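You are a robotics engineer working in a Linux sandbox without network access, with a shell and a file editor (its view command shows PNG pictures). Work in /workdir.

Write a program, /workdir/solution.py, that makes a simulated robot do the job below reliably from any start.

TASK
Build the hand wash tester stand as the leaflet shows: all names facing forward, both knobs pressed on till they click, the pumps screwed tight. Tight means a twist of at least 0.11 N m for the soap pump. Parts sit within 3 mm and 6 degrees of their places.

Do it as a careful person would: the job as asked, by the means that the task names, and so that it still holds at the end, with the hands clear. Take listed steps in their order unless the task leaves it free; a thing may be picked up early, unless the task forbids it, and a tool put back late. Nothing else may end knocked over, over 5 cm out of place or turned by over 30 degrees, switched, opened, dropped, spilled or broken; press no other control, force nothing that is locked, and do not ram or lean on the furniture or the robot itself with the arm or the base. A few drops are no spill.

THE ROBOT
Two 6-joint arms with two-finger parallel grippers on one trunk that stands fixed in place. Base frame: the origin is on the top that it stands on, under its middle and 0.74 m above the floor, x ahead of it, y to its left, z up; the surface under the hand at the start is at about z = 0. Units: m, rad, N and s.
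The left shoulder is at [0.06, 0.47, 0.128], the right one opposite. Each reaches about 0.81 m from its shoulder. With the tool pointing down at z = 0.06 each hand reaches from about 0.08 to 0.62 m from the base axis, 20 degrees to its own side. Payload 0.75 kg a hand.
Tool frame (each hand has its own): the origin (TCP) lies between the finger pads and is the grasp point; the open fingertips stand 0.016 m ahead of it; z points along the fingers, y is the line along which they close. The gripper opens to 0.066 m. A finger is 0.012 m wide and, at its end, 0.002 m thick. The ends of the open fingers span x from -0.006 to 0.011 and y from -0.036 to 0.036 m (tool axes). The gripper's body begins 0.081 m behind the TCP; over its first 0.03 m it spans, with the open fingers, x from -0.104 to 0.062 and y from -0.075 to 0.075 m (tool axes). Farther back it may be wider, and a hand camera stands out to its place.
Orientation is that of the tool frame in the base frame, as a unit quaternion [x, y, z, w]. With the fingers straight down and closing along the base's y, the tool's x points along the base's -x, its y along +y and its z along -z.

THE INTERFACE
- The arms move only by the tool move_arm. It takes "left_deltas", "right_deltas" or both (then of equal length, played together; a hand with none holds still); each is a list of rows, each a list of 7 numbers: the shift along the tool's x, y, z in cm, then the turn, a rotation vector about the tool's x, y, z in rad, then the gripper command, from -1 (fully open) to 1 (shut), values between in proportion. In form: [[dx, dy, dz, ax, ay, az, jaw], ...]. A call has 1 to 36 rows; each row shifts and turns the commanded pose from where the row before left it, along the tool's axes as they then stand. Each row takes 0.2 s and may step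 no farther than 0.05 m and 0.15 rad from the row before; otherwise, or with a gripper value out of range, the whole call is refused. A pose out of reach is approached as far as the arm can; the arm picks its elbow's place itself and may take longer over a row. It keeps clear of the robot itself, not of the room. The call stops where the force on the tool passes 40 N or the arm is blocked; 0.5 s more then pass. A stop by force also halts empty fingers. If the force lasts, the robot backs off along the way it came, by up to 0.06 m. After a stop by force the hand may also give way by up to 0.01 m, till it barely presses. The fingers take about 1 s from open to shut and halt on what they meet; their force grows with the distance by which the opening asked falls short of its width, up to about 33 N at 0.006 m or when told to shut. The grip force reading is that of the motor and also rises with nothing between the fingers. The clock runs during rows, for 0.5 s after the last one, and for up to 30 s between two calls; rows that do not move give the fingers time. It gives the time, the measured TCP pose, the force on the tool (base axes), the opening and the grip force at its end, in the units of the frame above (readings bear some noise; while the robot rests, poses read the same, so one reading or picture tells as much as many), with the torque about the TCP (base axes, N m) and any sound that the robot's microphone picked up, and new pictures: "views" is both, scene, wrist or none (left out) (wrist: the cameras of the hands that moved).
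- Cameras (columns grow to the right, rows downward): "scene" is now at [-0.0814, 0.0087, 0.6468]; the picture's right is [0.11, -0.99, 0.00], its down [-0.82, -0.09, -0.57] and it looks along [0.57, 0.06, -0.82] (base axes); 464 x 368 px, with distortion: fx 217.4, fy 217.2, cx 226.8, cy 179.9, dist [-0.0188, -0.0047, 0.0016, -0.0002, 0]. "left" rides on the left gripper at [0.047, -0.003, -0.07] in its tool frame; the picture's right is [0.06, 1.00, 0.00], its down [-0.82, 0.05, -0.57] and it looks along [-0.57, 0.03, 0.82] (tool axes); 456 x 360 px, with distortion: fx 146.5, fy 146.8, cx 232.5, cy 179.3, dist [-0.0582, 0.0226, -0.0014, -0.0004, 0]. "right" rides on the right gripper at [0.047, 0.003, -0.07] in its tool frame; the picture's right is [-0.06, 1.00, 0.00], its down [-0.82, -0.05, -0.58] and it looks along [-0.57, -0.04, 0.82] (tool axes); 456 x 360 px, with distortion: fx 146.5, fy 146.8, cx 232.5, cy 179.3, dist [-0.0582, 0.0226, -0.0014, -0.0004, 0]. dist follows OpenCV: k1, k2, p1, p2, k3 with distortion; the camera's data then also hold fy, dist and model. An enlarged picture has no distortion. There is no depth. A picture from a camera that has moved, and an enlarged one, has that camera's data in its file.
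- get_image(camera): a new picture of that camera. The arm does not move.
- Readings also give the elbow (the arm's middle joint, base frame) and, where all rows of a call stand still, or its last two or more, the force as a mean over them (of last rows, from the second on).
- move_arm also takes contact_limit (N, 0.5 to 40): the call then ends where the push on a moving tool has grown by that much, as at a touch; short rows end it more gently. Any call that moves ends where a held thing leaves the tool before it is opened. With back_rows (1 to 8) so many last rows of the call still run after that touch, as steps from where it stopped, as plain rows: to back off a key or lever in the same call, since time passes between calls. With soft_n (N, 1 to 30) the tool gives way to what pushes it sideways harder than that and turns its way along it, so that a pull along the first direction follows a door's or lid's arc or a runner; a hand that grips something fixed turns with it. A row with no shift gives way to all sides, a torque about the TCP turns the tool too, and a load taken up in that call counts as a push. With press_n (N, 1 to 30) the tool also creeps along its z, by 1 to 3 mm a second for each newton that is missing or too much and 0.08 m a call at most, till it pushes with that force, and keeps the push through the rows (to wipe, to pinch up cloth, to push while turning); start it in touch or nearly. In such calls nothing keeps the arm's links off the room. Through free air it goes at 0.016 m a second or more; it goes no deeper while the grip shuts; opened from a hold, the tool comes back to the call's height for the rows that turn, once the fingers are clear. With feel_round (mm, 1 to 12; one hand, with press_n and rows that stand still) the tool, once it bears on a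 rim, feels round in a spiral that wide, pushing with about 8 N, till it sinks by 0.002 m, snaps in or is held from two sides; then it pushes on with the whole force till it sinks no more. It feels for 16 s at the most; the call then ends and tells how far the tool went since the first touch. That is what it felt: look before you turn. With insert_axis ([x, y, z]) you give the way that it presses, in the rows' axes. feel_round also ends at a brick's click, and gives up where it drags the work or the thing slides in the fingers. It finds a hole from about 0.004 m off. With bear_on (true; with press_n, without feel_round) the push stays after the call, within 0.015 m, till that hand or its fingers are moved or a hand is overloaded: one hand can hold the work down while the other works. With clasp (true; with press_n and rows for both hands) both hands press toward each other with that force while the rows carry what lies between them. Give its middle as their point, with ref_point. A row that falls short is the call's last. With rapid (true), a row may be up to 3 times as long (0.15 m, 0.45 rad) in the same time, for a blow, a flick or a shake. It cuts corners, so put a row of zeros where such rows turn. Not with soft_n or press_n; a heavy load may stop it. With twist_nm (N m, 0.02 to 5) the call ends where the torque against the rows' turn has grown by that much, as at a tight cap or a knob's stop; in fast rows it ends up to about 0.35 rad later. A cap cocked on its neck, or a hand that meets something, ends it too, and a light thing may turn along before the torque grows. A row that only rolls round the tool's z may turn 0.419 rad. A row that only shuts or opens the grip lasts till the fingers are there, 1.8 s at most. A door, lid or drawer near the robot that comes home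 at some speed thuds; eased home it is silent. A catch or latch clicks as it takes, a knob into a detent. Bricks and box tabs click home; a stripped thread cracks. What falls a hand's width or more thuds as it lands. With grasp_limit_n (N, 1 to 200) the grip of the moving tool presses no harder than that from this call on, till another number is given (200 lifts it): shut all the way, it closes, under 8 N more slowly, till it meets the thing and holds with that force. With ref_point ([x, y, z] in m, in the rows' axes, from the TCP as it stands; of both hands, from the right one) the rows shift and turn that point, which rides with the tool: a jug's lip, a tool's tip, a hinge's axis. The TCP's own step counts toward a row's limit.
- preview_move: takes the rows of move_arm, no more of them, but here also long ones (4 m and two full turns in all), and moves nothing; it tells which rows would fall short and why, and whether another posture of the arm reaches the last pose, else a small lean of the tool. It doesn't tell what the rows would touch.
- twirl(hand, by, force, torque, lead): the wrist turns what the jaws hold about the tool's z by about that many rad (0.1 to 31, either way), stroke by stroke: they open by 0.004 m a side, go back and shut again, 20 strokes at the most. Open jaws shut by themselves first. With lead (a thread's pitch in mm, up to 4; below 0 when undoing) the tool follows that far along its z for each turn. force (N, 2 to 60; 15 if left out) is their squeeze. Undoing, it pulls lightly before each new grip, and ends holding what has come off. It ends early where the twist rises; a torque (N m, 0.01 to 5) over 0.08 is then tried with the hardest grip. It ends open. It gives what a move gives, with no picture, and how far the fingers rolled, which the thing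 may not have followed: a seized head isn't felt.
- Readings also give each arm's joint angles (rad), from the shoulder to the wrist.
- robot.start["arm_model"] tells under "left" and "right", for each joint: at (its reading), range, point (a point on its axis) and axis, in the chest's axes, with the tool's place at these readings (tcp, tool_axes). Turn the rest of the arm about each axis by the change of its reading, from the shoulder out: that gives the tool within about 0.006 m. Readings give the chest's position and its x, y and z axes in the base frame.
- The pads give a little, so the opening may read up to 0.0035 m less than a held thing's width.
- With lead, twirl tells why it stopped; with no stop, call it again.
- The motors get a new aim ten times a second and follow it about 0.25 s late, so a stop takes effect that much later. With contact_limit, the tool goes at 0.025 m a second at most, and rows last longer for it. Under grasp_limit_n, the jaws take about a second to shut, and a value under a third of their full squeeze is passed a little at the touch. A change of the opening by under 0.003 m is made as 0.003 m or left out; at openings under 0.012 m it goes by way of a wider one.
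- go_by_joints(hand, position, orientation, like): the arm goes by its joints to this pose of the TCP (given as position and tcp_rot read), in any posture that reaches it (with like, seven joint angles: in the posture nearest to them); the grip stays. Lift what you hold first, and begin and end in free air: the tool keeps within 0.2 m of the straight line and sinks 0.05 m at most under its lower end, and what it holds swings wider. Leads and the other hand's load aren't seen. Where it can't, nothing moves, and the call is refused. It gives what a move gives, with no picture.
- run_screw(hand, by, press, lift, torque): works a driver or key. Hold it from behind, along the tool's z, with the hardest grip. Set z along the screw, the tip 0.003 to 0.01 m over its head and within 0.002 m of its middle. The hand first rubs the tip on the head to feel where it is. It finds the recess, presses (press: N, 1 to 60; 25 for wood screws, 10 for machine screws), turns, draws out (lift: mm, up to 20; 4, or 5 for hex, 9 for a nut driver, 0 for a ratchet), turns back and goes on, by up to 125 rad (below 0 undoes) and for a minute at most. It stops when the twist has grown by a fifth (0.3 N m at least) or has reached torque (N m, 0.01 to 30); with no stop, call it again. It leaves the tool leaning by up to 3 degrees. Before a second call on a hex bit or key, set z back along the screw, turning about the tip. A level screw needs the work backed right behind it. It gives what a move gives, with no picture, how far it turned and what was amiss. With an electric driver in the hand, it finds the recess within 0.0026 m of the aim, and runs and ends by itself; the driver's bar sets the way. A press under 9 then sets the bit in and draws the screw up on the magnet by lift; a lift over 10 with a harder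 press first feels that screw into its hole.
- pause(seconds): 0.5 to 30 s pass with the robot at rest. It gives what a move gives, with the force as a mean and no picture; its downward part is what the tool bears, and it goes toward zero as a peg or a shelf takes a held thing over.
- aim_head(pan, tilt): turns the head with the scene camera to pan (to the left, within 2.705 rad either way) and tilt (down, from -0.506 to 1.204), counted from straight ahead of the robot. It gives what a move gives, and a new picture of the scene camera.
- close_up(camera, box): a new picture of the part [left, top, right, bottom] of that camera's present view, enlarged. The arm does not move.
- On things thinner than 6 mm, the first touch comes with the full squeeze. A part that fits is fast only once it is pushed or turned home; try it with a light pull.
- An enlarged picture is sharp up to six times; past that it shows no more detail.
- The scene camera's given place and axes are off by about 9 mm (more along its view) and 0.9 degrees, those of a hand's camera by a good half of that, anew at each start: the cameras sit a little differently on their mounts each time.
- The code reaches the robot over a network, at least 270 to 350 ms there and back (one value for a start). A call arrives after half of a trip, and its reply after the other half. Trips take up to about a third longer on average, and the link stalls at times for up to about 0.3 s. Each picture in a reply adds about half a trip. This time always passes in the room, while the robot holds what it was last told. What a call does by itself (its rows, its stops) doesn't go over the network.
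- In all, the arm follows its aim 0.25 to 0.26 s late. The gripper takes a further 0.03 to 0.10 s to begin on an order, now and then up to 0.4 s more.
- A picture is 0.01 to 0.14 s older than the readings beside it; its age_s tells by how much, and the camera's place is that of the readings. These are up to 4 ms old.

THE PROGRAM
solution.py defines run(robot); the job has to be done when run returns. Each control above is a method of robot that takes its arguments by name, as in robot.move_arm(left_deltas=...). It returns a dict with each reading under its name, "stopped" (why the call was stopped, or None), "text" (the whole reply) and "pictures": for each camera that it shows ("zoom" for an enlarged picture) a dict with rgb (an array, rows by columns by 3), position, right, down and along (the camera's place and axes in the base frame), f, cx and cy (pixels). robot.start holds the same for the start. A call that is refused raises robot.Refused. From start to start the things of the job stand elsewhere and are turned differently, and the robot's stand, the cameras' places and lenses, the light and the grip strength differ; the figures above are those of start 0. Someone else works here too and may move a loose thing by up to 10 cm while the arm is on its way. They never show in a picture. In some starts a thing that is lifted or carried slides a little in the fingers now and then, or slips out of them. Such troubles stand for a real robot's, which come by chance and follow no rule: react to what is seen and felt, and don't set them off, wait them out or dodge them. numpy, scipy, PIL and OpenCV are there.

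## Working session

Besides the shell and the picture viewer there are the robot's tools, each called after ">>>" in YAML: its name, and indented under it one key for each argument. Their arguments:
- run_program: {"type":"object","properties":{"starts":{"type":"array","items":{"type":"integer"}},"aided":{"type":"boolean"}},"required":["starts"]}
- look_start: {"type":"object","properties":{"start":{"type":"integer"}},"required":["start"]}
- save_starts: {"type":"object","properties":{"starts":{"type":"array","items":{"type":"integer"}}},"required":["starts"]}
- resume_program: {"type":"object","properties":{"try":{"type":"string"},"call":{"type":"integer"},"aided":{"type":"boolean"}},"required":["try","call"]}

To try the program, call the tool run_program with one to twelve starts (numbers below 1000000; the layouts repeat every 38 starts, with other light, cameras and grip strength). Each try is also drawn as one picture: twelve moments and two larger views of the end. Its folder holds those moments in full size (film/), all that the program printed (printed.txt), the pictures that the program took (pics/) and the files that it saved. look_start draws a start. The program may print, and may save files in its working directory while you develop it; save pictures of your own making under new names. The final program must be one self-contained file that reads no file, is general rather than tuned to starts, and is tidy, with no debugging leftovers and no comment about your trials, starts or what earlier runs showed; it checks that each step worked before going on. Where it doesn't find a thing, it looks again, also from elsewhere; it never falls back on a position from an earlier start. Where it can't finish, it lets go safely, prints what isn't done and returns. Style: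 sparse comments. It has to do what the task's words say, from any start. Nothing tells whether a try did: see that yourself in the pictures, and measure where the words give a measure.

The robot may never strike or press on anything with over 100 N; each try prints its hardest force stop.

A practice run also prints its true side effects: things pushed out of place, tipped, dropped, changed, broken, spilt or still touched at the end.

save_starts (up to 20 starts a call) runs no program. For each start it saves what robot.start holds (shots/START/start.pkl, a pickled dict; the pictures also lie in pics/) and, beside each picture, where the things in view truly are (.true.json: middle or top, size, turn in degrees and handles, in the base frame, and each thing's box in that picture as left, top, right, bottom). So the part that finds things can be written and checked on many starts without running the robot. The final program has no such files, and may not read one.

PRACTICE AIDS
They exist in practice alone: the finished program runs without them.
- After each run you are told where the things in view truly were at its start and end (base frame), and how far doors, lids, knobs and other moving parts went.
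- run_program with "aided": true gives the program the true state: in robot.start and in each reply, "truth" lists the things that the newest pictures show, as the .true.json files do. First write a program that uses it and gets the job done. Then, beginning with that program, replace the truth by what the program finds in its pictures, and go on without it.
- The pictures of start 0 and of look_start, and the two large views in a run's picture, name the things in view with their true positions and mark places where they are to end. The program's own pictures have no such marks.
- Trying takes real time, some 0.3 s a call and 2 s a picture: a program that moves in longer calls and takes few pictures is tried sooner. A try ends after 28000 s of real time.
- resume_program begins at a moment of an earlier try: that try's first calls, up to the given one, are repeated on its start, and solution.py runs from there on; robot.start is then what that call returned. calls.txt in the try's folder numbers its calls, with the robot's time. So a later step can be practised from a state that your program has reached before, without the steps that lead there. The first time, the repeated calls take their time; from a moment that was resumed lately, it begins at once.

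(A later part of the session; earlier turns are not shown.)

>>> run_program:
  starts: [72,70,140,74,71,75]
  aided: true

```text
start 72: the program ran to its end; ended at 3113 s after 1141 calls; force stops 0; side effects: none; picture: runs/039_start72/film.png
truly, at the start (base frame, m): tester base middle [0.318, 0.04, 0.048], turned -86.0 degrees; pink tester bottle middle [0.589, 0.314, 0.047], turned -124.0 degrees; pink scent tile middle [0.19, -0.008, 0.015], turned -106.0 degrees; yellow tester bottle middle [0.261, 0.278, 0.047], turned -126.0 degrees; yellow scent tile middle [0.136, 0.304, 0.015], turned -144.0 degrees; green tester bottle middle [0.441, 0.31, 0.047], turned -131.0 degrees; green scent tile middle [0.364, 0.338, 0.015], turned 178.0 degrees; purple tester bottle middle [0.18, 0.073, 0.047], turned 27.0 degrees; purple scent tile middle [0.327, 0.396, 0.015], turned -59.0 degrees; locking bar middle [0.449, 0.033, 0.015], turned -85.0 degrees; soap pump middle [0.515, -0.386, 0.019], turned -151.0 degrees; soap pump middle [0.238, -0.271, 0.019], turned -155.0 degrees; soap pump middle [0.484, -0.281, 0.019], turned 121.0 degrees; soap pump middle [0.231, -0.215, 0.019], turned -131.0 degrees; locking knob middle [0.278, -0.172, 0.009], turned 21.0 degrees; locking knob middle [0.203, -0.118, 0.009], turned -94.0 degrees
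truly, at the end (base frame, m): tester base middle [0.313, 0.044, 0.048], turned -85.0 degrees; pink tester bottle middle [0.32, 0.135, 0.055], turned -85.0 degrees; pink scent tile middle [0.27, 0.13, 0.031], turned -85.0 degrees; yellow tester bottle middle [0.326, 0.075, 0.055], turned -85.0 degrees; yellow scent tile middle [0.275, 0.07, 0.031], turned -85.0 degrees; green tester bottle middle [0.331, 0.016, 0.055], turned -85.0 degrees; green scent tile middle [0.281, 0.011, 0.031], turned -85.0 degrees; purple tester bottle middle [0.337, -0.044, 0.055], turned -85.0 degrees; purple scent tile middle [0.286, -0.049, 0.031], turned -85.0 degrees; locking bar middle [0.329, 0.046, 0.082], turned -84.0 degrees; soap pump middle [0.331, -0.045, 0.077], turned -83.0 degrees; soap pump middle [0.32, 0.075, 0.077], turned -85.0 degrees; soap pump middle [0.326, 0.015, 0.077], turned -85.0 degrees; soap pump middle [0.315, 0.135, 0.077], turned -86.0 degrees; locking knob middle [0.341, -0.09, 0.095], turned -112.0 degrees; locking knob middle [0.316, 0.181, 0.095], turned 153.0 degrees
pump: the pump needs another grasp
pump: the pump needs another grasp
pump: the pump needs another grasp
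pump: the pump needs another grasp
pump: the pump needs another grasp
pump: the pump needs another grasp
pump: the pump needs another grasp
pump: the pump needs another grasp
The stand is built.

start 70: the program ran to its end; ended at 3915 s after 1368 calls; force stops 0; side effects: none; picture: runs/039_start70/film.png
truly, at the start (base frame, m): tester base middle [0.334, 0.078, 0.048], turned -90.0 degrees; pink tester bottle middle [0.087, 0.11, 0.047], turned 149.0 degrees; pink scent tile middle [0.211, 0.177, 0.015], turned -121.0 degrees; yellow tester bottle middle [0.213, 0.24, 0.047], turned 164.0 degrees; yellow scent tile middle [0.263, 0.373, 0.015], turned -154.0 degrees; green tester bottle middle [0.594, 0.371, 0.047], turned 115.0 degrees; green scent tile middle [0.288, 0.454, 0.015], turned 77.0 degrees; purple tester bottle middle [0.49, 0.394, 0.047], turned -170.0 degrees; purple scent tile middle [0.365, 0.319, 0.015], turned 81.0 degrees; locking bar middle [0.439, 0.058, 0.015], turned -89.0 degrees; soap pump middle [0.141, -0.001, 0.019], turned 77.0 degrees; soap pump middle [0.47, -0.227, 0.019], turned 109.0 degrees; soap pump middle [0.435, -0.347, 0.019], turned 176.0 degrees; soap pump middle [0.189, -0.174, 0.019], turned -137.0 degrees; locking knob middle [0.294, -0.318, 0.009], turned -96.0 degrees; locking knob middle [0.23, -0.319, 0.009], turned -171.0 degrees
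truly, at the end (base frame, m): tester base middle [0.324, 0.077, 0.048], turned -90.0 degrees; pink tester bottle middle [0.339, 0.167, 0.055], turned -90.0 degrees; pink scent tile middle [0.289, 0.167, 0.031], turned -90.0 degrees; yellow tester bottle middle [0.34, 0.107, 0.055], turned -91.0 degrees; yellow scent tile middle [0.29, 0.107, 0.031], turned -89.0 degrees; green tester bottle middle [0.341, 0.047, 0.055], turned -90.0 degrees; green scent tile middle [0.29, 0.047, 0.031], turned -90.0 degrees; purple tester bottle middle [0.341, -0.014, 0.055], turned -90.0 degrees; purple scent tile middle [0.29, -0.014, 0.031], turned -89.0 degrees; locking bar middle [0.341, 0.076, 0.082], turned -90.0 degrees; soap pump middle [0.335, 0.107, 0.077], turned -92.0 degrees; soap pump middle [0.336, -0.014, 0.077], turned -85.0 degrees; soap pump middle [0.335, 0.047, 0.077], turned -89.0 degrees; soap pump middle [0.334, 0.167, 0.077], turned -89.0 degrees; locking knob middle [0.341, -0.059, 0.095], turned -157.0 degrees; locking knob middle [0.339, 0.213, 0.095], turned -35.0 degrees
pump: the base isn't where it was
pump: the pump has slid in the fingers
pump: no hand can move the pump
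The stand is built.

start 140: the program ran to its end; ended at 3024 s after 1176 calls; force stops 0; side effects: none; picture: runs/039_start140/film.png
truly, at the start (base frame, m): tester base middle [0.313, -0.028, 0.048], turned -88.0 degrees; pink tester bottle middle [0.299, 0.272, 0.047], turned -66.0 degrees; pink scent tile middle [0.282, 0.159, 0.015], turned -164.0 degrees; yellow tester bottle middle [0.444, 0.241, 0.047], turned 149.0 degrees; yellow scent tile middle [0.303, 0.448, 0.015], turned -93.0 degrees; green tester bottle middle [0.509, 0.394, 0.047], turned 67.0 degrees; green scent tile middle [0.197, 0.043, 0.015], turned -6.0 degrees; purple tester bottle middle [0.155, 0.216, 0.047], turned 29.0 degrees; purple scent tile middle [0.134, 0.328, 0.015], turned -111.0 degrees; locking bar middle [0.442, 0.031, 0.015], turned -82.0 degrees; soap pump middle [0.196, -0.368, 0.019], turned -56.0 degrees; soap pump middle [0.558, -0.327, 0.019], turned -144.0 degrees; soap pump middle [0.046, -0.167, 0.019], turned 30.0 degrees; soap pump middle [0.111, -0.058, 0.019], turned 83.0 degrees; locking knob middle [0.2, -0.119, 0.009], turned 40.0 degrees; locking knob middle [0.558, -0.246, 0.009], turned 55.0 degrees
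truly, at the end (base frame, m): tester base middle [0.306, -0.026, 0.048], turned -88.0 degrees; pink tester bottle middle [0.319, 0.065, 0.055], turned -88.0 degrees; pink scent tile middle [0.267, 0.063, 0.031], turned -87.0 degrees; yellow tester bottle middle [0.321, 0.005, 0.055], turned -88.0 degrees; yellow scent tile middle [0.27, 0.003, 0.031], turned -88.0 degrees; green tester bottle middle [0.323, -0.055, 0.055], turned -88.0 degrees; green scent tile middle [0.273, -0.057, 0.031], turned -88.0 degrees; purple tester bottle middle [0.325, -0.115, 0.055], turned -88.0 degrees; purple scent tile middle [0.275, -0.117, 0.031], turned -88.0 degrees; locking bar middle [0.322, -0.024, 0.082], turned -88.0 degrees; soap pump middle [0.313, 0.065, 0.077], turned -88.0 degrees; soap pump middle [0.318, -0.056, 0.077], turned -87.0 degrees; soap pump middle [0.315, 0.005, 0.077], turned -88.0 degrees; soap pump middle [0.32, -0.115, 0.077], turned -91.0 degrees; locking knob middle [0.317, 0.111, 0.095], turned -91.0 degrees; locking knob middle [0.327, -0.161, 0.095], turned -122.0 degrees
knob: the knob isn't where it was
pump: the pump needs another grasp
The stand is built.

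start 74: the program ran to its end; ended at 2937 s after 1103 calls; force stops 0; side effects: none; picture: runs/039_start74/film.png
truly, at the start (base frame, m): tester base middle [0.303, -0.005, 0.048], turned -90.0 degrees; pink tester bottle middle [0.418, 0.333, 0.047], turned 46.0 degrees; pink scent tile middle [0.214, -0.044, 0.015], turned -28.0 degrees; yellow tester bottle middle [0.329, 0.285, 0.047], turned 70.0 degrees; yellow scent tile middle [0.2, 0.035, 0.015], turned -74.0 degrees; green tester bottle middle [0.312, 0.194, 0.047], turned -93.0 degrees; green scent tile middle [0.554, 0.312, 0.015], turned -108.0 degrees; purple tester bottle middle [0.162, 0.304, 0.047], turned 107.0 degrees; purple scent tile middle [0.131, 0.147, 0.015], turned -79.0 degrees; locking bar middle [0.417, 0.026, 0.015], turned -83.0 degrees; soap pump middle [0.31, -0.38, 0.019], turned -159.0 degrees; soap pump middle [0.49, -0.373, 0.019], turned -147.0 degrees; soap pump middle [0.535, -0.295, 0.019], turned -142.0 degrees; soap pump middle [0.202, -0.342, 0.019], turned 123.0 degrees; locking knob middle [0.158, -0.162, 0.009], turned 76.0 degrees; locking knob middle [0.194, -0.09, 0.009], turned 109.0 degrees
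truly, at the end (base frame, m): tester base middle [0.296, -0.004, 0.048], turned -90.0 degrees; pink tester bottle middle [0.311, 0.086, 0.055], turned -90.0 degrees; pink scent tile middle [0.26, 0.086, 0.031], turned -90.0 degrees; yellow tester bottle middle [0.312, 0.026, 0.055], turned -90.0 degrees; yellow scent tile middle [0.261, 0.027, 0.031], turned -90.0 degrees; green tester bottle middle [0.312, -0.033, 0.055], turned -90.0 degrees; green scent tile middle [0.261, -0.034, 0.031], turned -90.0 degrees; purple tester bottle middle [0.313, -0.094, 0.055], turned -90.0 degrees; purple scent tile middle [0.261, -0.094, 0.031], turned -89.0 degrees; locking bar middle [0.312, -0.004, 0.082], turned -89.0 degrees; soap pump middle [0.307, 0.026, 0.077], turned -89.0 degrees; soap pump middle [0.306, -0.034, 0.077], turned -88.0 degrees; soap pump middle [0.307, -0.094, 0.077], turned -86.0 degrees; soap pump middle [0.306, 0.087, 0.077], turned -92.0 degrees; locking knob middle [0.313, -0.14, 0.095], turned -129.0 degrees; locking knob middle [0.311, 0.132, 0.095], turned -20.0 degrees
The stand is built.

start 71: the program ran to its end; ended at 3350 s after 1251 calls; force stops 0; side effects: none; picture: runs/039_start71/film.png
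truly, at the start (base frame, m): tester base middle [0.303, -0.005, 0.048], turned -90.0 degrees; pink tester bottle middle [0.122, 0.332, 0.047], turned 128.0 degrees; pink scent tile middle [0.157, 0.273, 0.015], turned -9.0 degrees; yellow tester bottle middle [0.265, 0.411, 0.047], turned 8.0 degrees; yellow scent tile middle [0.133, 0.079, 0.015], turned -83.0 degrees; green tester bottle middle [0.407, 0.298, 0.047], turned -1.0 degrees; green scent tile middle [0.327, 0.246, 0.015], turned -106.0 degrees; purple tester bottle middle [0.175, -0.069, 0.047], turned 68.0 degrees; purple scent tile middle [0.221, 0.161, 0.015], turned 84.0 degrees; locking bar middle [0.459, -0.03, 0.015], turned -92.0 degrees; soap pump middle [0.273, -0.373, 0.019], turned 134.0 degrees; soap pump middle [0.417, -0.388, 0.019], turned 74.0 degrees; soap pump middle [0.231, -0.219, 0.019], turned -136.0 degrees; soap pump middle [0.473, -0.199, 0.017], turned -20.0 degrees; locking knob middle [0.112, -0.269, 0.009], turned -66.0 degrees; locking knob middle [0.393, -0.114, 0.009], turned -52.0 degrees
truly, at the end (base frame, m): tester base middle [0.295, -0.004, 0.048], turned -89.0 degrees; pink tester bottle middle [0.309, 0.086, 0.055], turned -89.0 degrees; pink scent tile middle [0.258, 0.086, 0.031], turned -89.0 degrees; yellow tester bottle middle [0.31, 0.026, 0.055], turned -89.0 degrees; yellow scent tile middle [0.259, 0.026, 0.031], turned -89.0 degrees; green tester bottle middle [0.311, -0.034, 0.055], turned -90.0 degrees; green scent tile middle [0.26, -0.034, 0.031], turned -89.0 degrees; purple tester bottle middle [0.312, -0.094, 0.055], turned -89.0 degrees; purple scent tile middle [0.261, -0.095, 0.031], turned -89.0 degrees; locking bar middle [0.311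, -0.004, 0.082], turned -89.0 degrees; soap pump middle [0.306, -0.034, 0.077], turned -86.0 degrees; soap pump middle [0.307, -0.095, 0.077], turned -85.0 degrees; soap pump middle [0.304, 0.026, 0.077], turned -89.0 degrees; soap pump middle [0.304, 0.086, 0.077], turned -90.0 degrees; locking knob middle [0.309, 0.132, 0.095], turned 128.0 degrees; locking knob middle [0.312, -0.14, 0.095], turned 159.0 degrees
bar: the bar has slid in the fingers
The stand is built.

start 75: the program ran to its end; ended at 3102 s after 1144 calls; force stops 0; side effects: none; picture: runs/039_start75/film.png
truly, at the start (base frame, m): tester base middle [0.304, 0.028, 0.048], turned -92.0 degrees; pink tester bottle middle [0.117, 0.185, 0.047], turned 130.0 degrees; pink scent tile middle [0.414, 0.187, 0.015], turned 53.0 degrees; yellow tester bottle middle [0.168, 0.046, 0.047], turned 173.0 degrees; yellow scent tile middle [0.472, 0.286, 0.015], turned -81.0 degrees; green tester bottle middle [0.279, 0.44, 0.047], turned 42.0 degrees; green scent tile middle [0.382, 0.286, 0.015], turned -79.0 degrees; purple tester bottle middle [0.276, 0.274, 0.047], turned -68.0 degrees; purple scent tile middle [0.231, 0.371, 0.015], turned -147.0 degrees; locking bar middle [0.438, -0.002, 0.015], turned -97.0 degrees; soap pump middle [0.254, -0.229, 0.013], turned -16.0 degrees; soap pump middle [0.553, -0.279, 0.019], turned 119.0 degrees; soap pump middle [0.153, -0.079, 0.019], turned 7.0 degrees; soap pump middle [0.14, -0.324, 0.019], turned -123.0 degrees; locking knob middle [0.094, -0.162, 0.009], turned 54.0 degrees; locking knob middle [0.347, -0.428, 0.009], turned -108.0 degrees
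truly, at the end (base frame, m): tester base middle [0.294, 0.031, 0.048], turned -93.0 degrees; pink tester bottle middle [0.315, 0.12, 0.055], turned -94.0 degrees; pink scent tile middle [0.264, 0.122, 0.031], turned -93.0 degrees; yellow tester bottle middle [0.312, 0.061, 0.055], turned -93.0 degrees; yellow scent tile middle [0.261, 0.062, 0.031], turned -93.0 degrees; green tester bottle middle [0.309, 0.001, 0.055], turned -94.0 degrees; green scent tile middle [0.258, 0.003, 0.031], turned -93.0 degrees; purple tester bottle middle [0.306, -0.059, 0.055], turned -93.0 degrees; purple scent tile middle [0.255, -0.057, 0.031], turned -93.0 degrees; locking bar middle [0.311, 0.03, 0.082], turned -93.0 degrees; soap pump middle [0.303, 0.001, 0.077], turned -91.0 degrees; soap pump middle [0.3, -0.059, 0.077], turned -91.0 degrees; soap pump middle [0.307, 0.061, 0.077], turned -95.0 degrees; soap pump middle [0.309, 0.121, 0.077], turned -95.0 degrees; locking knob middle [0.304, -0.105, 0.095], turned -67.0 degrees; locking knob middle [0.317, 0.166, 0.095], turned 18.0 degrees
The stand is built.
```

```bash
cd /workdir; for s in 72 70 140 74 71 75; do echo -n "$s: "; grep "\] tight" runs/039_start$s/debug.txt | awk '{printf "%s(%s) ",$4,$5}'; echo; done; grep -B3 "needs another grasp" runs/039_start72/debug.txt | grep -v "^--\|FAILED" | cut -c1-120; grep -B7 -A6 "FAILED" runs/039_start70/debug.txt | cut -c1-170
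```

```text
72: -1.695(1) -1.88(2) -2.292(1) -0.213(2) 5.027(1) -0.046(2) 2.156(1) 2.14(2) 
70: -1.399(1) -14.731(2) 4.875(3) 3.682(1) -2.357(2) 1.366(1) 0.18(2) -0.659(1) 4.626(2) 
140: 2.261(1) -2.816(2) -0.678(1) -1.024(2) 0.524(1) 0.064(2) 1.244(1) 0.941(2) 
74: -3.16(1) -1.261(2) 7.466(1) 1.257(2) 2.562(1) 1.989(2) 0.761(1) 4.003(2) 
71: 0.735(1) -14.8(2) -1.063(3) 3.48(1) 0.103(2) 0.688(1) 2.953(2) 1.333(1) 4.257(2) 
75: -2.954(1) -2.417(2) 3.379(1) -2.252(2) -1.364(1) 1.94(2) -1.677(1) 0.839(2) 
[712 1958s] CHECKPOINT 712
[712 1958s] take pump right [ 0.52 -0.38  0.02] [ 0.5  -0.07 -0.86]
[714 1963s]#222 measure pump 0.841 1.0 [-0.24  0.25  0.59 -6.69 -0.25 -1.41]
[899 2459s] CHECKPOINT 899
[899 2459s] take pump right [ 0.51 -0.38  0.02] [ 0.41  0.1  -0.91]
[901 2467s]#259 measure pump 0.863 1.0 [ 0.05  0.29 -1.11  7.13  0.36  1.62]
[907 2481s] CHECKPOINT 907
[907 2481s] take pump right [ 0.51 -0.38  0.02] [ 0.5  -0.06 -0.86]
[909 2486s]#261 measure pump 0.797 1.0 [ 0.11 -0.16  0.87 -7.36 -0.36 -1.59]
[915 2497s] CHECKPOINT 915
[915 2497s] take pump right [ 0.52 -0.38  0.02] [ 0.41  0.1  -0.91]
[917 2505s]#263 measure pump 0.824 1.0 [-0.17 -0.06 -0.6   7.43  0.49  1.61]
[923 2519s] CHECKPOINT 923
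[923 2519s] take pump right [ 0.51 -0.38  0.02] [ 0.5  -0.06 -0.86]
[925 2524s]#265 measure pump 0.833 1.0 [-0.09 -0.3   0.83 -7.94 -0.55 -1.95]
[931 2534s] CHECKPOINT 931
[931 2534s] take pump right [ 0.51 -0.38  0.02] [ 0.41  0.09 -0.91]
[933 2543s]#267 measure pump 0.841 1.0 [-0.03  0.42 -0.93  7.98  0.35  1.9 ]
[939 2556s] CHECKPOINT 939
[939 2556s] take pump right [ 0.51 -0.38  0.02] [ 0.5  -0.06 -0.86]
[941 2561s]#269 measure pump 0.788 1.0 [ 0.24 -0.4   0.73 -7.84 -0.25 -1.91]
[947 2572s] CHECKPOINT 947
[947 2572s] take pump right [ 0.51 -0.38  0.02] [ 0.41  0.09 -0.91]
[949 2580s]#271 measure pump 0.846 1.0 [ 0.09  0.25 -0.61  8.08  0.23  2.01]
[694 1886s]#216 held pump 0.731 49 [-0.02  0.03 -0.09  0.01 -0.    0.01]
[694 1886s]#217 base 0.779 95 [ 0.09 -0.45 -0.31 -0.03 -0.22  0.05] [0.42 0.33 0.82 0.35 0.33 0.28]
[695 1890s] before [-0.4  -0.47  4.8  -0.58 -0.52  0.01]
[696 1908s]    >> move_arm {'press_n': 10, 'feel_round': 6} the left: [0.0062, -0.0011, -0.0045]
[697 1909s] felt [ 7.37 -1.62 -4.75 -1.28 -1.62 -0.18] 28.1
[699 1914s]#218 held pump 0.676 25 [-4.38 -0.17  8.35 -0.2  39.25 -0.25]
[699 1914s]#219 base 0.148 17 [-0.32  1.    0.42 -0.01  0.09 -0.04] [0.87 0.63 1.13 0.4  0.38 0.62]
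[699 1914s] FAILED pump the base isn't where it was
[708 1934s]#220 base 0.266 140 [10.09 -7.53 -1.5  -0.07 -0.24  1.31] [0.74 0.61 1.08 0.37 0.35 0.33]
[708 1934s]#221 base 0.739 528 [-4.69 -8.06  0.94 -0.07  0.05  1.36] [0.64 0.3  0.94 0.31 0.34 0.26]
[708 1934s]#222 base 0.302 157 [-1.98 48.58 -1.62  0.14 -0.2  -6.93] [0.74 0.56 1.06 0.37 0.35 0.33]
[708 1934s]#223 base 0.426 228 [  0.68 -33.91  -1.84  -0.1   -0.24   4.87] [0.76 0.5  1.06 0.35 0.35 0.35]
[708 1934s]#224 base 0.223 113 [ 26.37 -11.14   0.5   -0.14  -0.     2.97] [0.99 0.5  1.11 0.38 0.39 0.47]
[708 1934s]#225 base 0.697 519 [-16.72  51.35   0.8    0.09   0.08  -7.  ] [0.64 0.3  0.94 0.31 0.35 0.26]
--
[714 1956s]#232 held pump 0.639 23 [-6.99 -0.19 -3.32 -0.43  0.95 -0.21]
[714 1956s]#233 base 0.782 247 [ 0.73  0.15  0.04 -0.03 -0.05  0.05] [0.12 0.29 0.3  0.18 0.18 0.06]
[715 1960s] before [-1.51 -2.25  1.95 -0.53 -0.34 -0.09]
[716 1968s]    >> move_arm {'press_n': 10, 'feel_round': 6} the left: [0.0015, -0.0076, -0.0061] | stopped in row 3 (left hand): SANK.
[717 1969s] felt [ -0.12 -10.98  -4.32  -1.44  -0.44  -0.01] 26.1
[719 1974s]#234 held pump 0.667 24 [-1.4   0.05 -5.84  0.07 -1.87  0.04]
[719 1974s]#235 base 0.615 147 [-0.12 -0.17 -0.05  0.02  0.13  0.04] [0.2  0.49 0.63 0.25 0.29 0.11]
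[719 1974s] FAILED pump the pump has slid in the fingers
[725 1984s]#236 base 0.791 425 [ 0.42  1.1   0.39 -0.09  0.02 -0.07] [0.65 0.33 0.95 0.32 0.35 0.27]
[726 1984s]#237 held pump 0.405 15 [ 0.11 -0.1  -0.12 -0.01  0.01 -0.01]
[726 1984s] CHECKPOINT 726
[726 1984s] FAILED pump no hand can move the pump
[730 1995s]#238 base 0.807 456 [ 0.01  0.07  0.5  -0.04  0.05 -0.  ] [0.65 0.32 0.95 0.31 0.35 0.27]
[731 1995s]#239 held pump 0.405 15 [ 0.15 -0.11 -0.12 -0.01  0.01 -0.01]
[731 1995s] CHECKPOINT 731
[731 1995s] insert 0.09 [ 0.41 -0.19 -0.89]
[734 2009s]#240 held pump 0.528 19 [-0.41  0.01 -0.49 -0.01  0.02 -0.  ]
[734 2009s]#241 base 0.436 17 [-0.93 -0.14 -0.86  0.11 -0.15 -0.5 ] [0.69 0.83 1.15 0.4  0.39 0.59]
```

```bash
cd /workdir; grep -n "def quality" -B1 -A4 src/20_vision.py; grep -n "def share\|def cover\|def count" -A2 src/20_vision.py; sed -n 157,170p src/60_search.py; tools/dbg.sh 039_start70 680 694 | cut -c1-140;  tools/dbg.sh 039_start70 709 713 | cut -c1-140; tools/dbg.sh 039_start70 734 775 | cut -c1-140; python tools/fits.py 39 4 70:211,212,216,218,232,234,237,240
```

```text
def measure(room, thing, view, slack):
    """Updates a thing from a view, if it is about where it was."""
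    sight = sight_of(room, thing, view, slack)
    note("measure", thing.name, sight.quality, sight.cover, offset(thing.pose, sight.thing.pose, thing.middle) / U6, show=[sight])
    if sight.quality < {"white": 0.5, "black": 0.7}.get(thing.tone, 0.55):
        return False
    thing.pose, thing.quality = sight.thing.pose, sight.quality
    if thing.kind.name_zone:
        read_name(thing, sight)
    if thing.kind is PUMP:
        find_nozzle(thing, sight)
    return True


680#209 base 0.909 329 [-0.2 -0.2 -0.0 -0.0 0.0 -0.0]
681#210 pump 0.844 0.762 [0.9 0.4 -0.9 0.0 0.1 12.0]
681 tight 4.875 3
683#211 base 0.799 410 [0.0 1.6 3.6 -0.1 0.4 -0.1]
683 CHECKPOINT 683
683 take pump left [0.1 -0.0 0.0] [-0.4 -0.2 -0.8]
685#212 measure pump 0.861 1.0 [0.0 -1.0 0.1 2.0 2.3 -0.4]
687 at grasp [0.2 0.4 -0.9 0.0 -0.0 0.3]
688 gripped pump 29.3 19.8
690#213 held pump 0.7 56 [-0.2 0.0 -0.2 0.0 0.0 0.1 ]
690 insert 0.0 [0.9 -0.2 -0.3]
692#214 held pump 0.713 57 [0.0 -0.1 0.0 0.0 0.0 0.0]
692#215 base 0.956 151 [0.0 -1. -0.0 0.0 0.1 0.3]
694#216 held pump 0.731 49 [-0.0 0.0 -0.0 0.0 -0. 0.0]
694#217 base 0.779 95 [0.0 -0.4 -0.3 -0.0 -0.2 0.0]
709#228 base 0.911 607 [-1.2 0.8 2.3 -0.0 0.2 -0.1]
710#229 held pump 0.805 33 [9.9 -0.3 0.3 -1.2 5. -0.6]
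710 CHECKPOINT 710
710 insert 0.0 [-0.0 -0.4 -0.9 ]
712#230 held pump 0.634 26 [0.1 0.0 0.1 0.0 0.0 0. ]
712#231 base 0.747 177 [0.1 -0.4 0.2 0.0 -0.0 0.1]
734#240 held pump 0.528 19 [-0.4 0.0 -0.4 -0.0 0.0 -0. ]
734#241 base 0.436 17 [-0.9 -0.1 -0.8 0.1 -0.1 -0.5 ]
736#242 held pump 0.528 19 [-0.0 -0.1 -0.6 -0. 0.0 -0. ]
736#243 base 0.514 38 [0.2 -0.0 -0.6 0.1 -0.1 0.2 ]
737 before [-0.4 1.2 -0.0 -0.0 0.0 -0.0]
739 felt [3.7 -5.0 -2.0 -2.0 -1.3 -0.4] 25.8
744#244 base 0.795 450 [0.0 -0.1 -0.1 0.0 -0.0 0.0]
744 neck purple bottle True
750 spot pump [(0.78, 1), (0.77, 1), (0.76, 1)]
751#245 measure pump 0.878 0.729 [-3.9 3.1 -3.1 4.5 10.4 3.5]
753 decided pump True [-0.08, -0.08, -0.04, -0.0] [417.6 -18.5 44.5] [-0.2 0.7 0.6]
753#246 measure pump 0.2 1.0 [0.8 0.9 1.1 3.2 -2.8 2.3]
755 spot pump [(0.66, 1), (0.65, 1)]
756#247 measure pump 0.6 0.846 [1.3 -2.1 -0.0 -5.7 -1.8 -0.6]
758 decided pump True [-0.0] [491.2 -56.7 62.5] [-0.0 0.7 0.7]
758#248 measure pump 0.226 0.963 [-0.9 5.2 0.2 1.7 1.6 1.5]
760 spot pump []
763 spot pump []
765 spot pump [(0.95, 1), (0.91, 1)]
766#249 measure pump 0.9 1.0 [0.1 0.0 -0.3 0.5 -0.4 -0.9]
768 decided pump True [0.67, 0.7] [335.0 -9.4 133.4] [0.1 0.6 -0.7]
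768#250 measure pump 0.907 1.0 [0.1 0.4 0.6 -0.7 0.9 0.9 ]
768 CHECKPOINT 768
768 take pump right [0.3 -0.0 0.1] [-0.7 0.5 -0.3]
771#251 measure pump 0.756 0.919 [-0.6 -0.5 -1.4 -0.0 0.2 1.3]
773 at grasp [-0.4 -0.9 -2.1 -0.1 -0.0 0.0]
774 gripped pump 28.7 19.8
```

View /workdir/view/a.png

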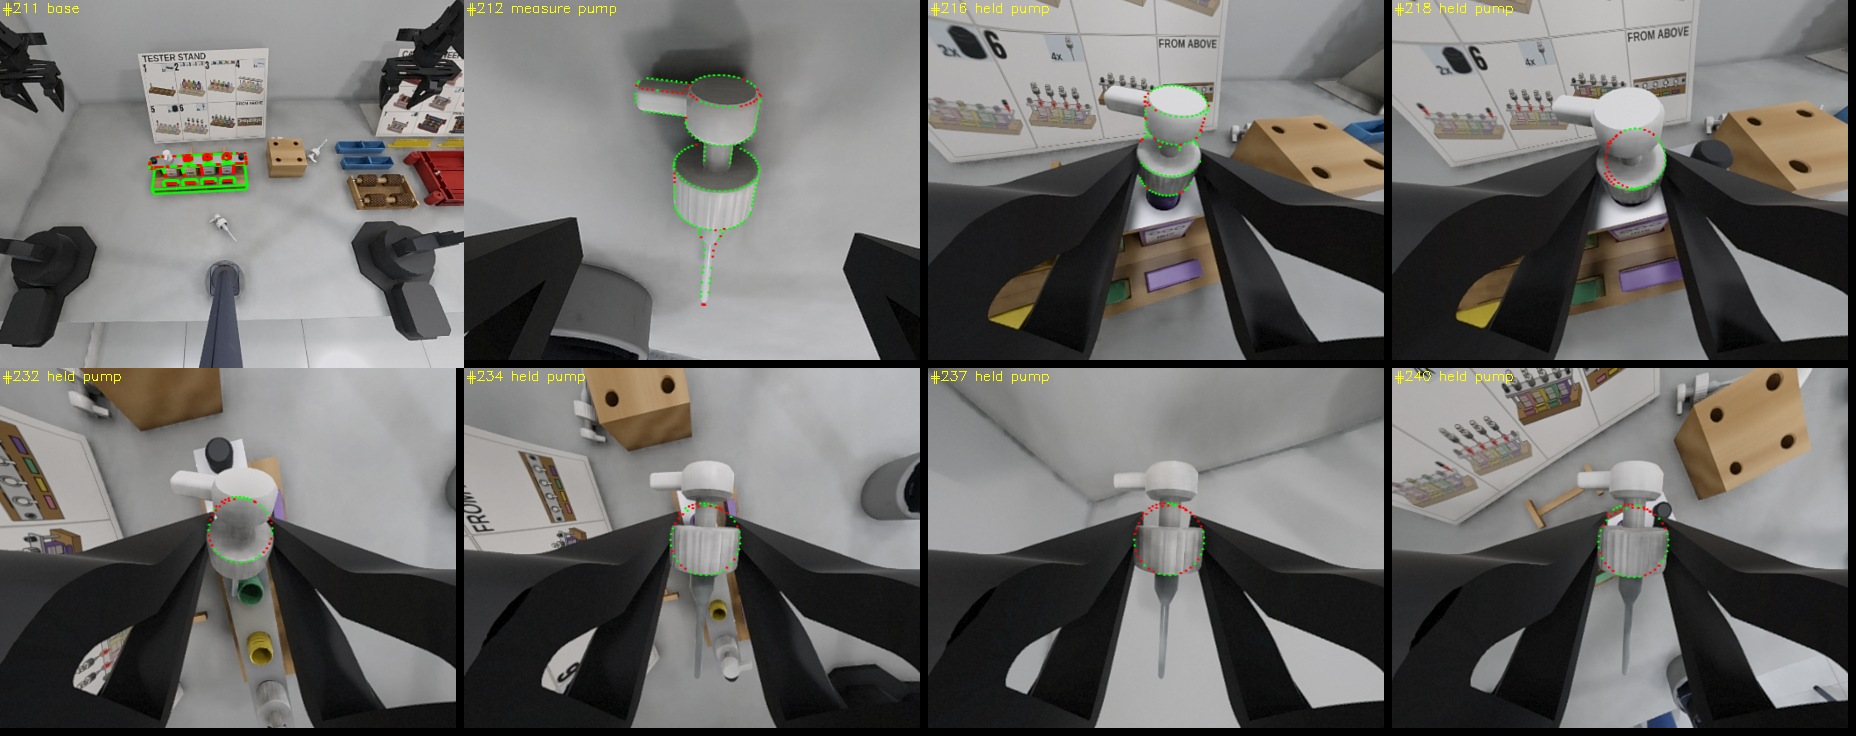

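```bash
cd /workdir; python tools/tr.py 039_start70 "tester base" 210 245; grep -n "def fit_from_many" -A28 src/*.py | cut -d- -f3-; grep -n "self.share\|self.cover\|self.count\|quality =" src/20_vision.py src/60_search.py; grep -h "held pump" runs/03[149]_*/debug.txt | awk '{print $6}' | sort -n | awk '{a[NR]=$1} END{for(i=1;i<=40;i++) printf "%s ",a[i]; print "median",a[int(NR/2)],NR}'; grep -h "\] felt" runs/0{28,29,30,31,34,39}_*/debug.txt | tr -d '[]' | awk '{d=sqrt($4*$4+$5*$5); n++; if(d>6) print $0} END{print n}'
```

```text
210 ('pump',) [329, 79, 48] -88.0 0
218 ('held',) [326, 81, 64] -89.0 6
220 ('base',) [327, 75, 48] -89.0 0
src/20_vision.py:253:def fit_from_many(sight, tries=16):
    """The best of several fits: from the sight's guess as it stands, then from others within its spread."""
    rng, fits = np.random.default_rng(0), []
    for k in range(tries):
        trial = copy(sight)
        trial.thing = copy(sight.thing)
        if k:
            trial.thing.u = rng.uniform(-1, 1, 6) * min(k - 1, 1 + k / tries)
        fit([trial])
        fits.append(trial)
        if trial.score > 0.86:
            break
    return max(fits, key=lambda trial: trial.score - 0.006 * np.sum(trial.thing.u ** 2))


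src/20_vision.py:123:        self.share = self.count = self.cover = 0
src/20_vision.py:145:        self.cover = keep.sum() / max(len(keep), 1)
src/20_vision.py:207:        quality = np.minimum(here / 0.04, 1 + here) * fitting * ((here >= before) & (here > after))
src/60_search.py:118:    sight.quality = sight.share * min(sight.cover / 0.5, sight.count / 20, 1)
src/60_search.py:163:    thing.pose, thing.quality = sight.thing.pose, sight.quality
src/60_search.py:219:        trial.pose, trial.quality = second.thing.pose, first.share * second.share * min(second.count / 20, 1) - trial.oddness
11 11 13 15 15 15 19 19 20 20 21 23 24 24 25 26 31 33 35 36 38 38 39 41 41 41 42 42 42 43 43 43 43 44 44 44 45 45 45 45 median 65 466
633 1672s felt  6.15  0.91  2.27 -1.01  0.43 -1.28 28.8
275 726s felt -13.42   0.43   1.29  -1.2   -1.31  -1.18 42.8
309 791s felt  7.51 -9.24 22.8  -3.46 -1.67 -0.19 39.4
360 929s felt  4.96  6.65 11.84  2.47 -1.36 -1.56 18.7
357 932s felt 10.63  3.8   4.33 -1.75 -1.57 -0.22 19.1
677 1872s felt -6.36  0.41 -0.64 -2.48 -2.75  0.95 29.0
700 2016s felt  6.26  0.31 -1.49 -1.04 -1.18 -2.15 28.3
329 832s felt  6.77 -8.56 16.26 -2.87 -1.69 -0.76 39.5
531 1336s felt  7.05  2.46  1.99 -2.49 -0.37 -1.82 28.6
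409 1098s felt  2.27  9.15 20.51  2.37 -1.48 -1.86 39.4
282 731s felt  6.23 -0.26 12.88 -3.57 -1.07  0.66 39.6
112 343s felt  0.1  -6.    1.23 -1.3  -0.99 -0.4  40.8
449 1162s felt  6.46 -1.71  0.3  -0.24 -0.27 -0.1  28.9
589 1566s felt  0.77  6.65 -0.21  1.68 -0.97 -2.83 28.9
326 764s felt  6.99 -1.42 18.23  3.45 -0.47  0.69 39.4
368 859s felt -15.01   4.14  -0.27   1.83  -1.2    0.16 18.6
333 820s felt  6.02  0.33 11.21  2.87 -1.58 -0.28 18.7
398 1028s felt -6.73 -1.81  0.14  1.45 -1.13 -0.21 28.9
341 909s felt  1.67  7.84 -2.81  2.2  -1.2  -0.45 18.6
348 929s felt  1.41  7.16  1.39  3.28 -1.52  0.28 17.7
697 1909s felt  7.37 -1.62 -4.75 -1.28 -1.62 -0.18 28.1
717 1969s felt  -0.12 -10.98  -4.32  -1.44  -0.44  -0.01 26.1
739 2022s felt  3.74 -5.06 -2.07 -2.09 -1.35 -0.48 25.8
383 1023s felt -5.99  2.07  0.01 -1.98 -1.84  0.41 28.8
1267
```

```bash
cd /workdir && grep -n "score" src/20_vision.py; sed -n 226,252p src/20_vision.py; grep -H "held pump" runs/03[149]_*/debug.txt | awk '$6<40{print $1,$2,$5,$6}' | sed 's/runs.//;s/.debug.txt//' | tr '\n' ';'; grep -n "fit_from_many" src/*.py
```

```text
171:        best, width, score = guess.u[None], 1.3, [0]
177:            score = self.contrast(self.varied(self.points, guess, tries), max(0.8, blur * grain * np.median(self.scale)))
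178:            best = tries[np.argsort(0.002 * np.sum(tries ** 2, 1) - score)[:8]]
180:        return max(score)
250:        sight.score = (sight.count + sight.good.sum()) / max(sight.outline.sum() + len(miss), 1)
263:        if trial.score > 0.86:
265:    return max(fits, key=lambda trial: trial.score - 0.006 * np.sum(trial.thing.u ** 2))
            sight.match(reach)
        for strictness in (1, 0.6, 0.4):
            hessian, slope = np.eye(size), np.concatenate([g.u for g in guesses])
            for sight in sights:
                miss = sight.misses(sight.pixels(sight.points))
                jacobian = np.zeros((size, len(miss)))
                for i, g in enumerate(guesses):
                    if g is sight.thing or g is sight.camera:
                        moved = sight.varied(sight.points, g, g.u + 1e-3 * np.eye(6))
                        jacobian[6 * i:6 * i + 6] = (sight.misses(moved) - miss) / 1e-3
                tolerance = np.maximum(strictness * reach * sight.scale, 0.6)
                weight = sight.weight / (1 + (miss / tolerance) ** 2) ** 2 / (1 + (0.5 * sight.scale) ** 2)
                hessian += (jacobian * weight) @ jacobian.T
                slope += jacobian @ (weight * miss)
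            for g, step in zip(guesses, np.linalg.solve(hessian, slope).reshape(-1, 6)):
                g.u = g.u - step
    covariance = inv(hessian)
    for i, g in enumerate(guesses):
        g.covariance = g.spread @ covariance[6 * i:6 * i + 6, 6 * i:6 * i + 6] @ g.spread.T
    for sight in sights:
        miss = np.abs(sight.misses(sight.pixels(sight.points))[:, None] - sight.edges).min(1)
        sight.good = miss < np.maximum(1.0, 0.6 * sight.scale)
        sight.count = np.sum(sight.good & sight.outline)
        sight.share = sight.count / max(sight.outline.sum(), 1)
        sight.score = (sight.count + sight.good.sum()) / max(sight.outline.sum() + len(miss), 1)


031_start124:[656 1766s]#227 0.786 11;031_start124:[659 1778s]#228 0.846 11;031_start82:[380 1053s]#155 0.875 21;031_start82:[382 1063s]#156 0.833 20;031_start87:[588 1605s]#209 0.706 24;031_start87:[591 1616s]#210 0.588 20;031_start92:[500 1300s]#191 0.567 38;034_start26:[638 1680s]#224 0.591 39;034_start61:[349 875s]#149 0.789 15;034_start61:[351 884s]#150 0.684 13;039_start70:[699 1914s]#218 0.676 25;039_start70:[710 1934s]#229 0.805 33;039_start70:[712 1951s]#230 0.634 26;039_start70:[714 1956s]#232 0.639 23;039_start70:[719 1974s]#234 0.667 24;039_start70:[726 1984s]#237 0.405 15;039_start70:[731 1995s]#239 0.405 15;039_start70:[734 2009s]#240 0.528 19;039_start70:[736 2014s]#242 0.528 19;039_start70:[780 2262s]#255 0.581 36;039_start71:[400 1028s]#161 0.556 35;039_start71:[402 1036s]#162 0.492 31;039_start71:[404 1041s]#164 0.644 38;src/20_vision.py:253:def fit_from_many(sight, tries=16):
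src/60_search.py:117:    sight = fit_from_many(sight, 16 if thing.crooked or thing.tone in REVERSED else 5)
src/80_handling.py:20:        moved = fit_from_many(sight(spread, thing.tone), tries)
src/85_screwing.py:28:    body = fit_from_many(Sight(view, PUMP.shape, "white", Guess(pump.pose, spread), screens=screens), tries)
```

```bash
cd /workdir && ls src tools bak && wc -l src/*.py
```

```text
bak:
final_038.py
src_ctx4

src:
00_head.py
10_shapes.py
20_vision.py
30_arm.py
35_things.py
40_room.py
50_calibration.py
60_search.py
70_plan.py
80_handling.py
85_screwing.py
90_job.py

tools:
common.py
cp.py
dbg.sh
dev.py
ds.py
feels.py
final.sh
fits.py
found.py
l6.py
mk.sh
mk_redo.sh
mont.py
plan_test.py
pumps.py
sheet.py
sub.py
tr.py
unused.py
   101 src/00_head.py
   212 src/10_shapes.py
   267 src/20_vision.py
   237 src/30_arm.py
   151 src/35_things.py
   147 src/40_room.py
   111 src/50_calibration.py
   438 src/60_search.py
   153 src/70_plan.py
   280 src/80_handling.py
   173 src/85_screwing.py
   102 src/90_job.py
  2372 total
```

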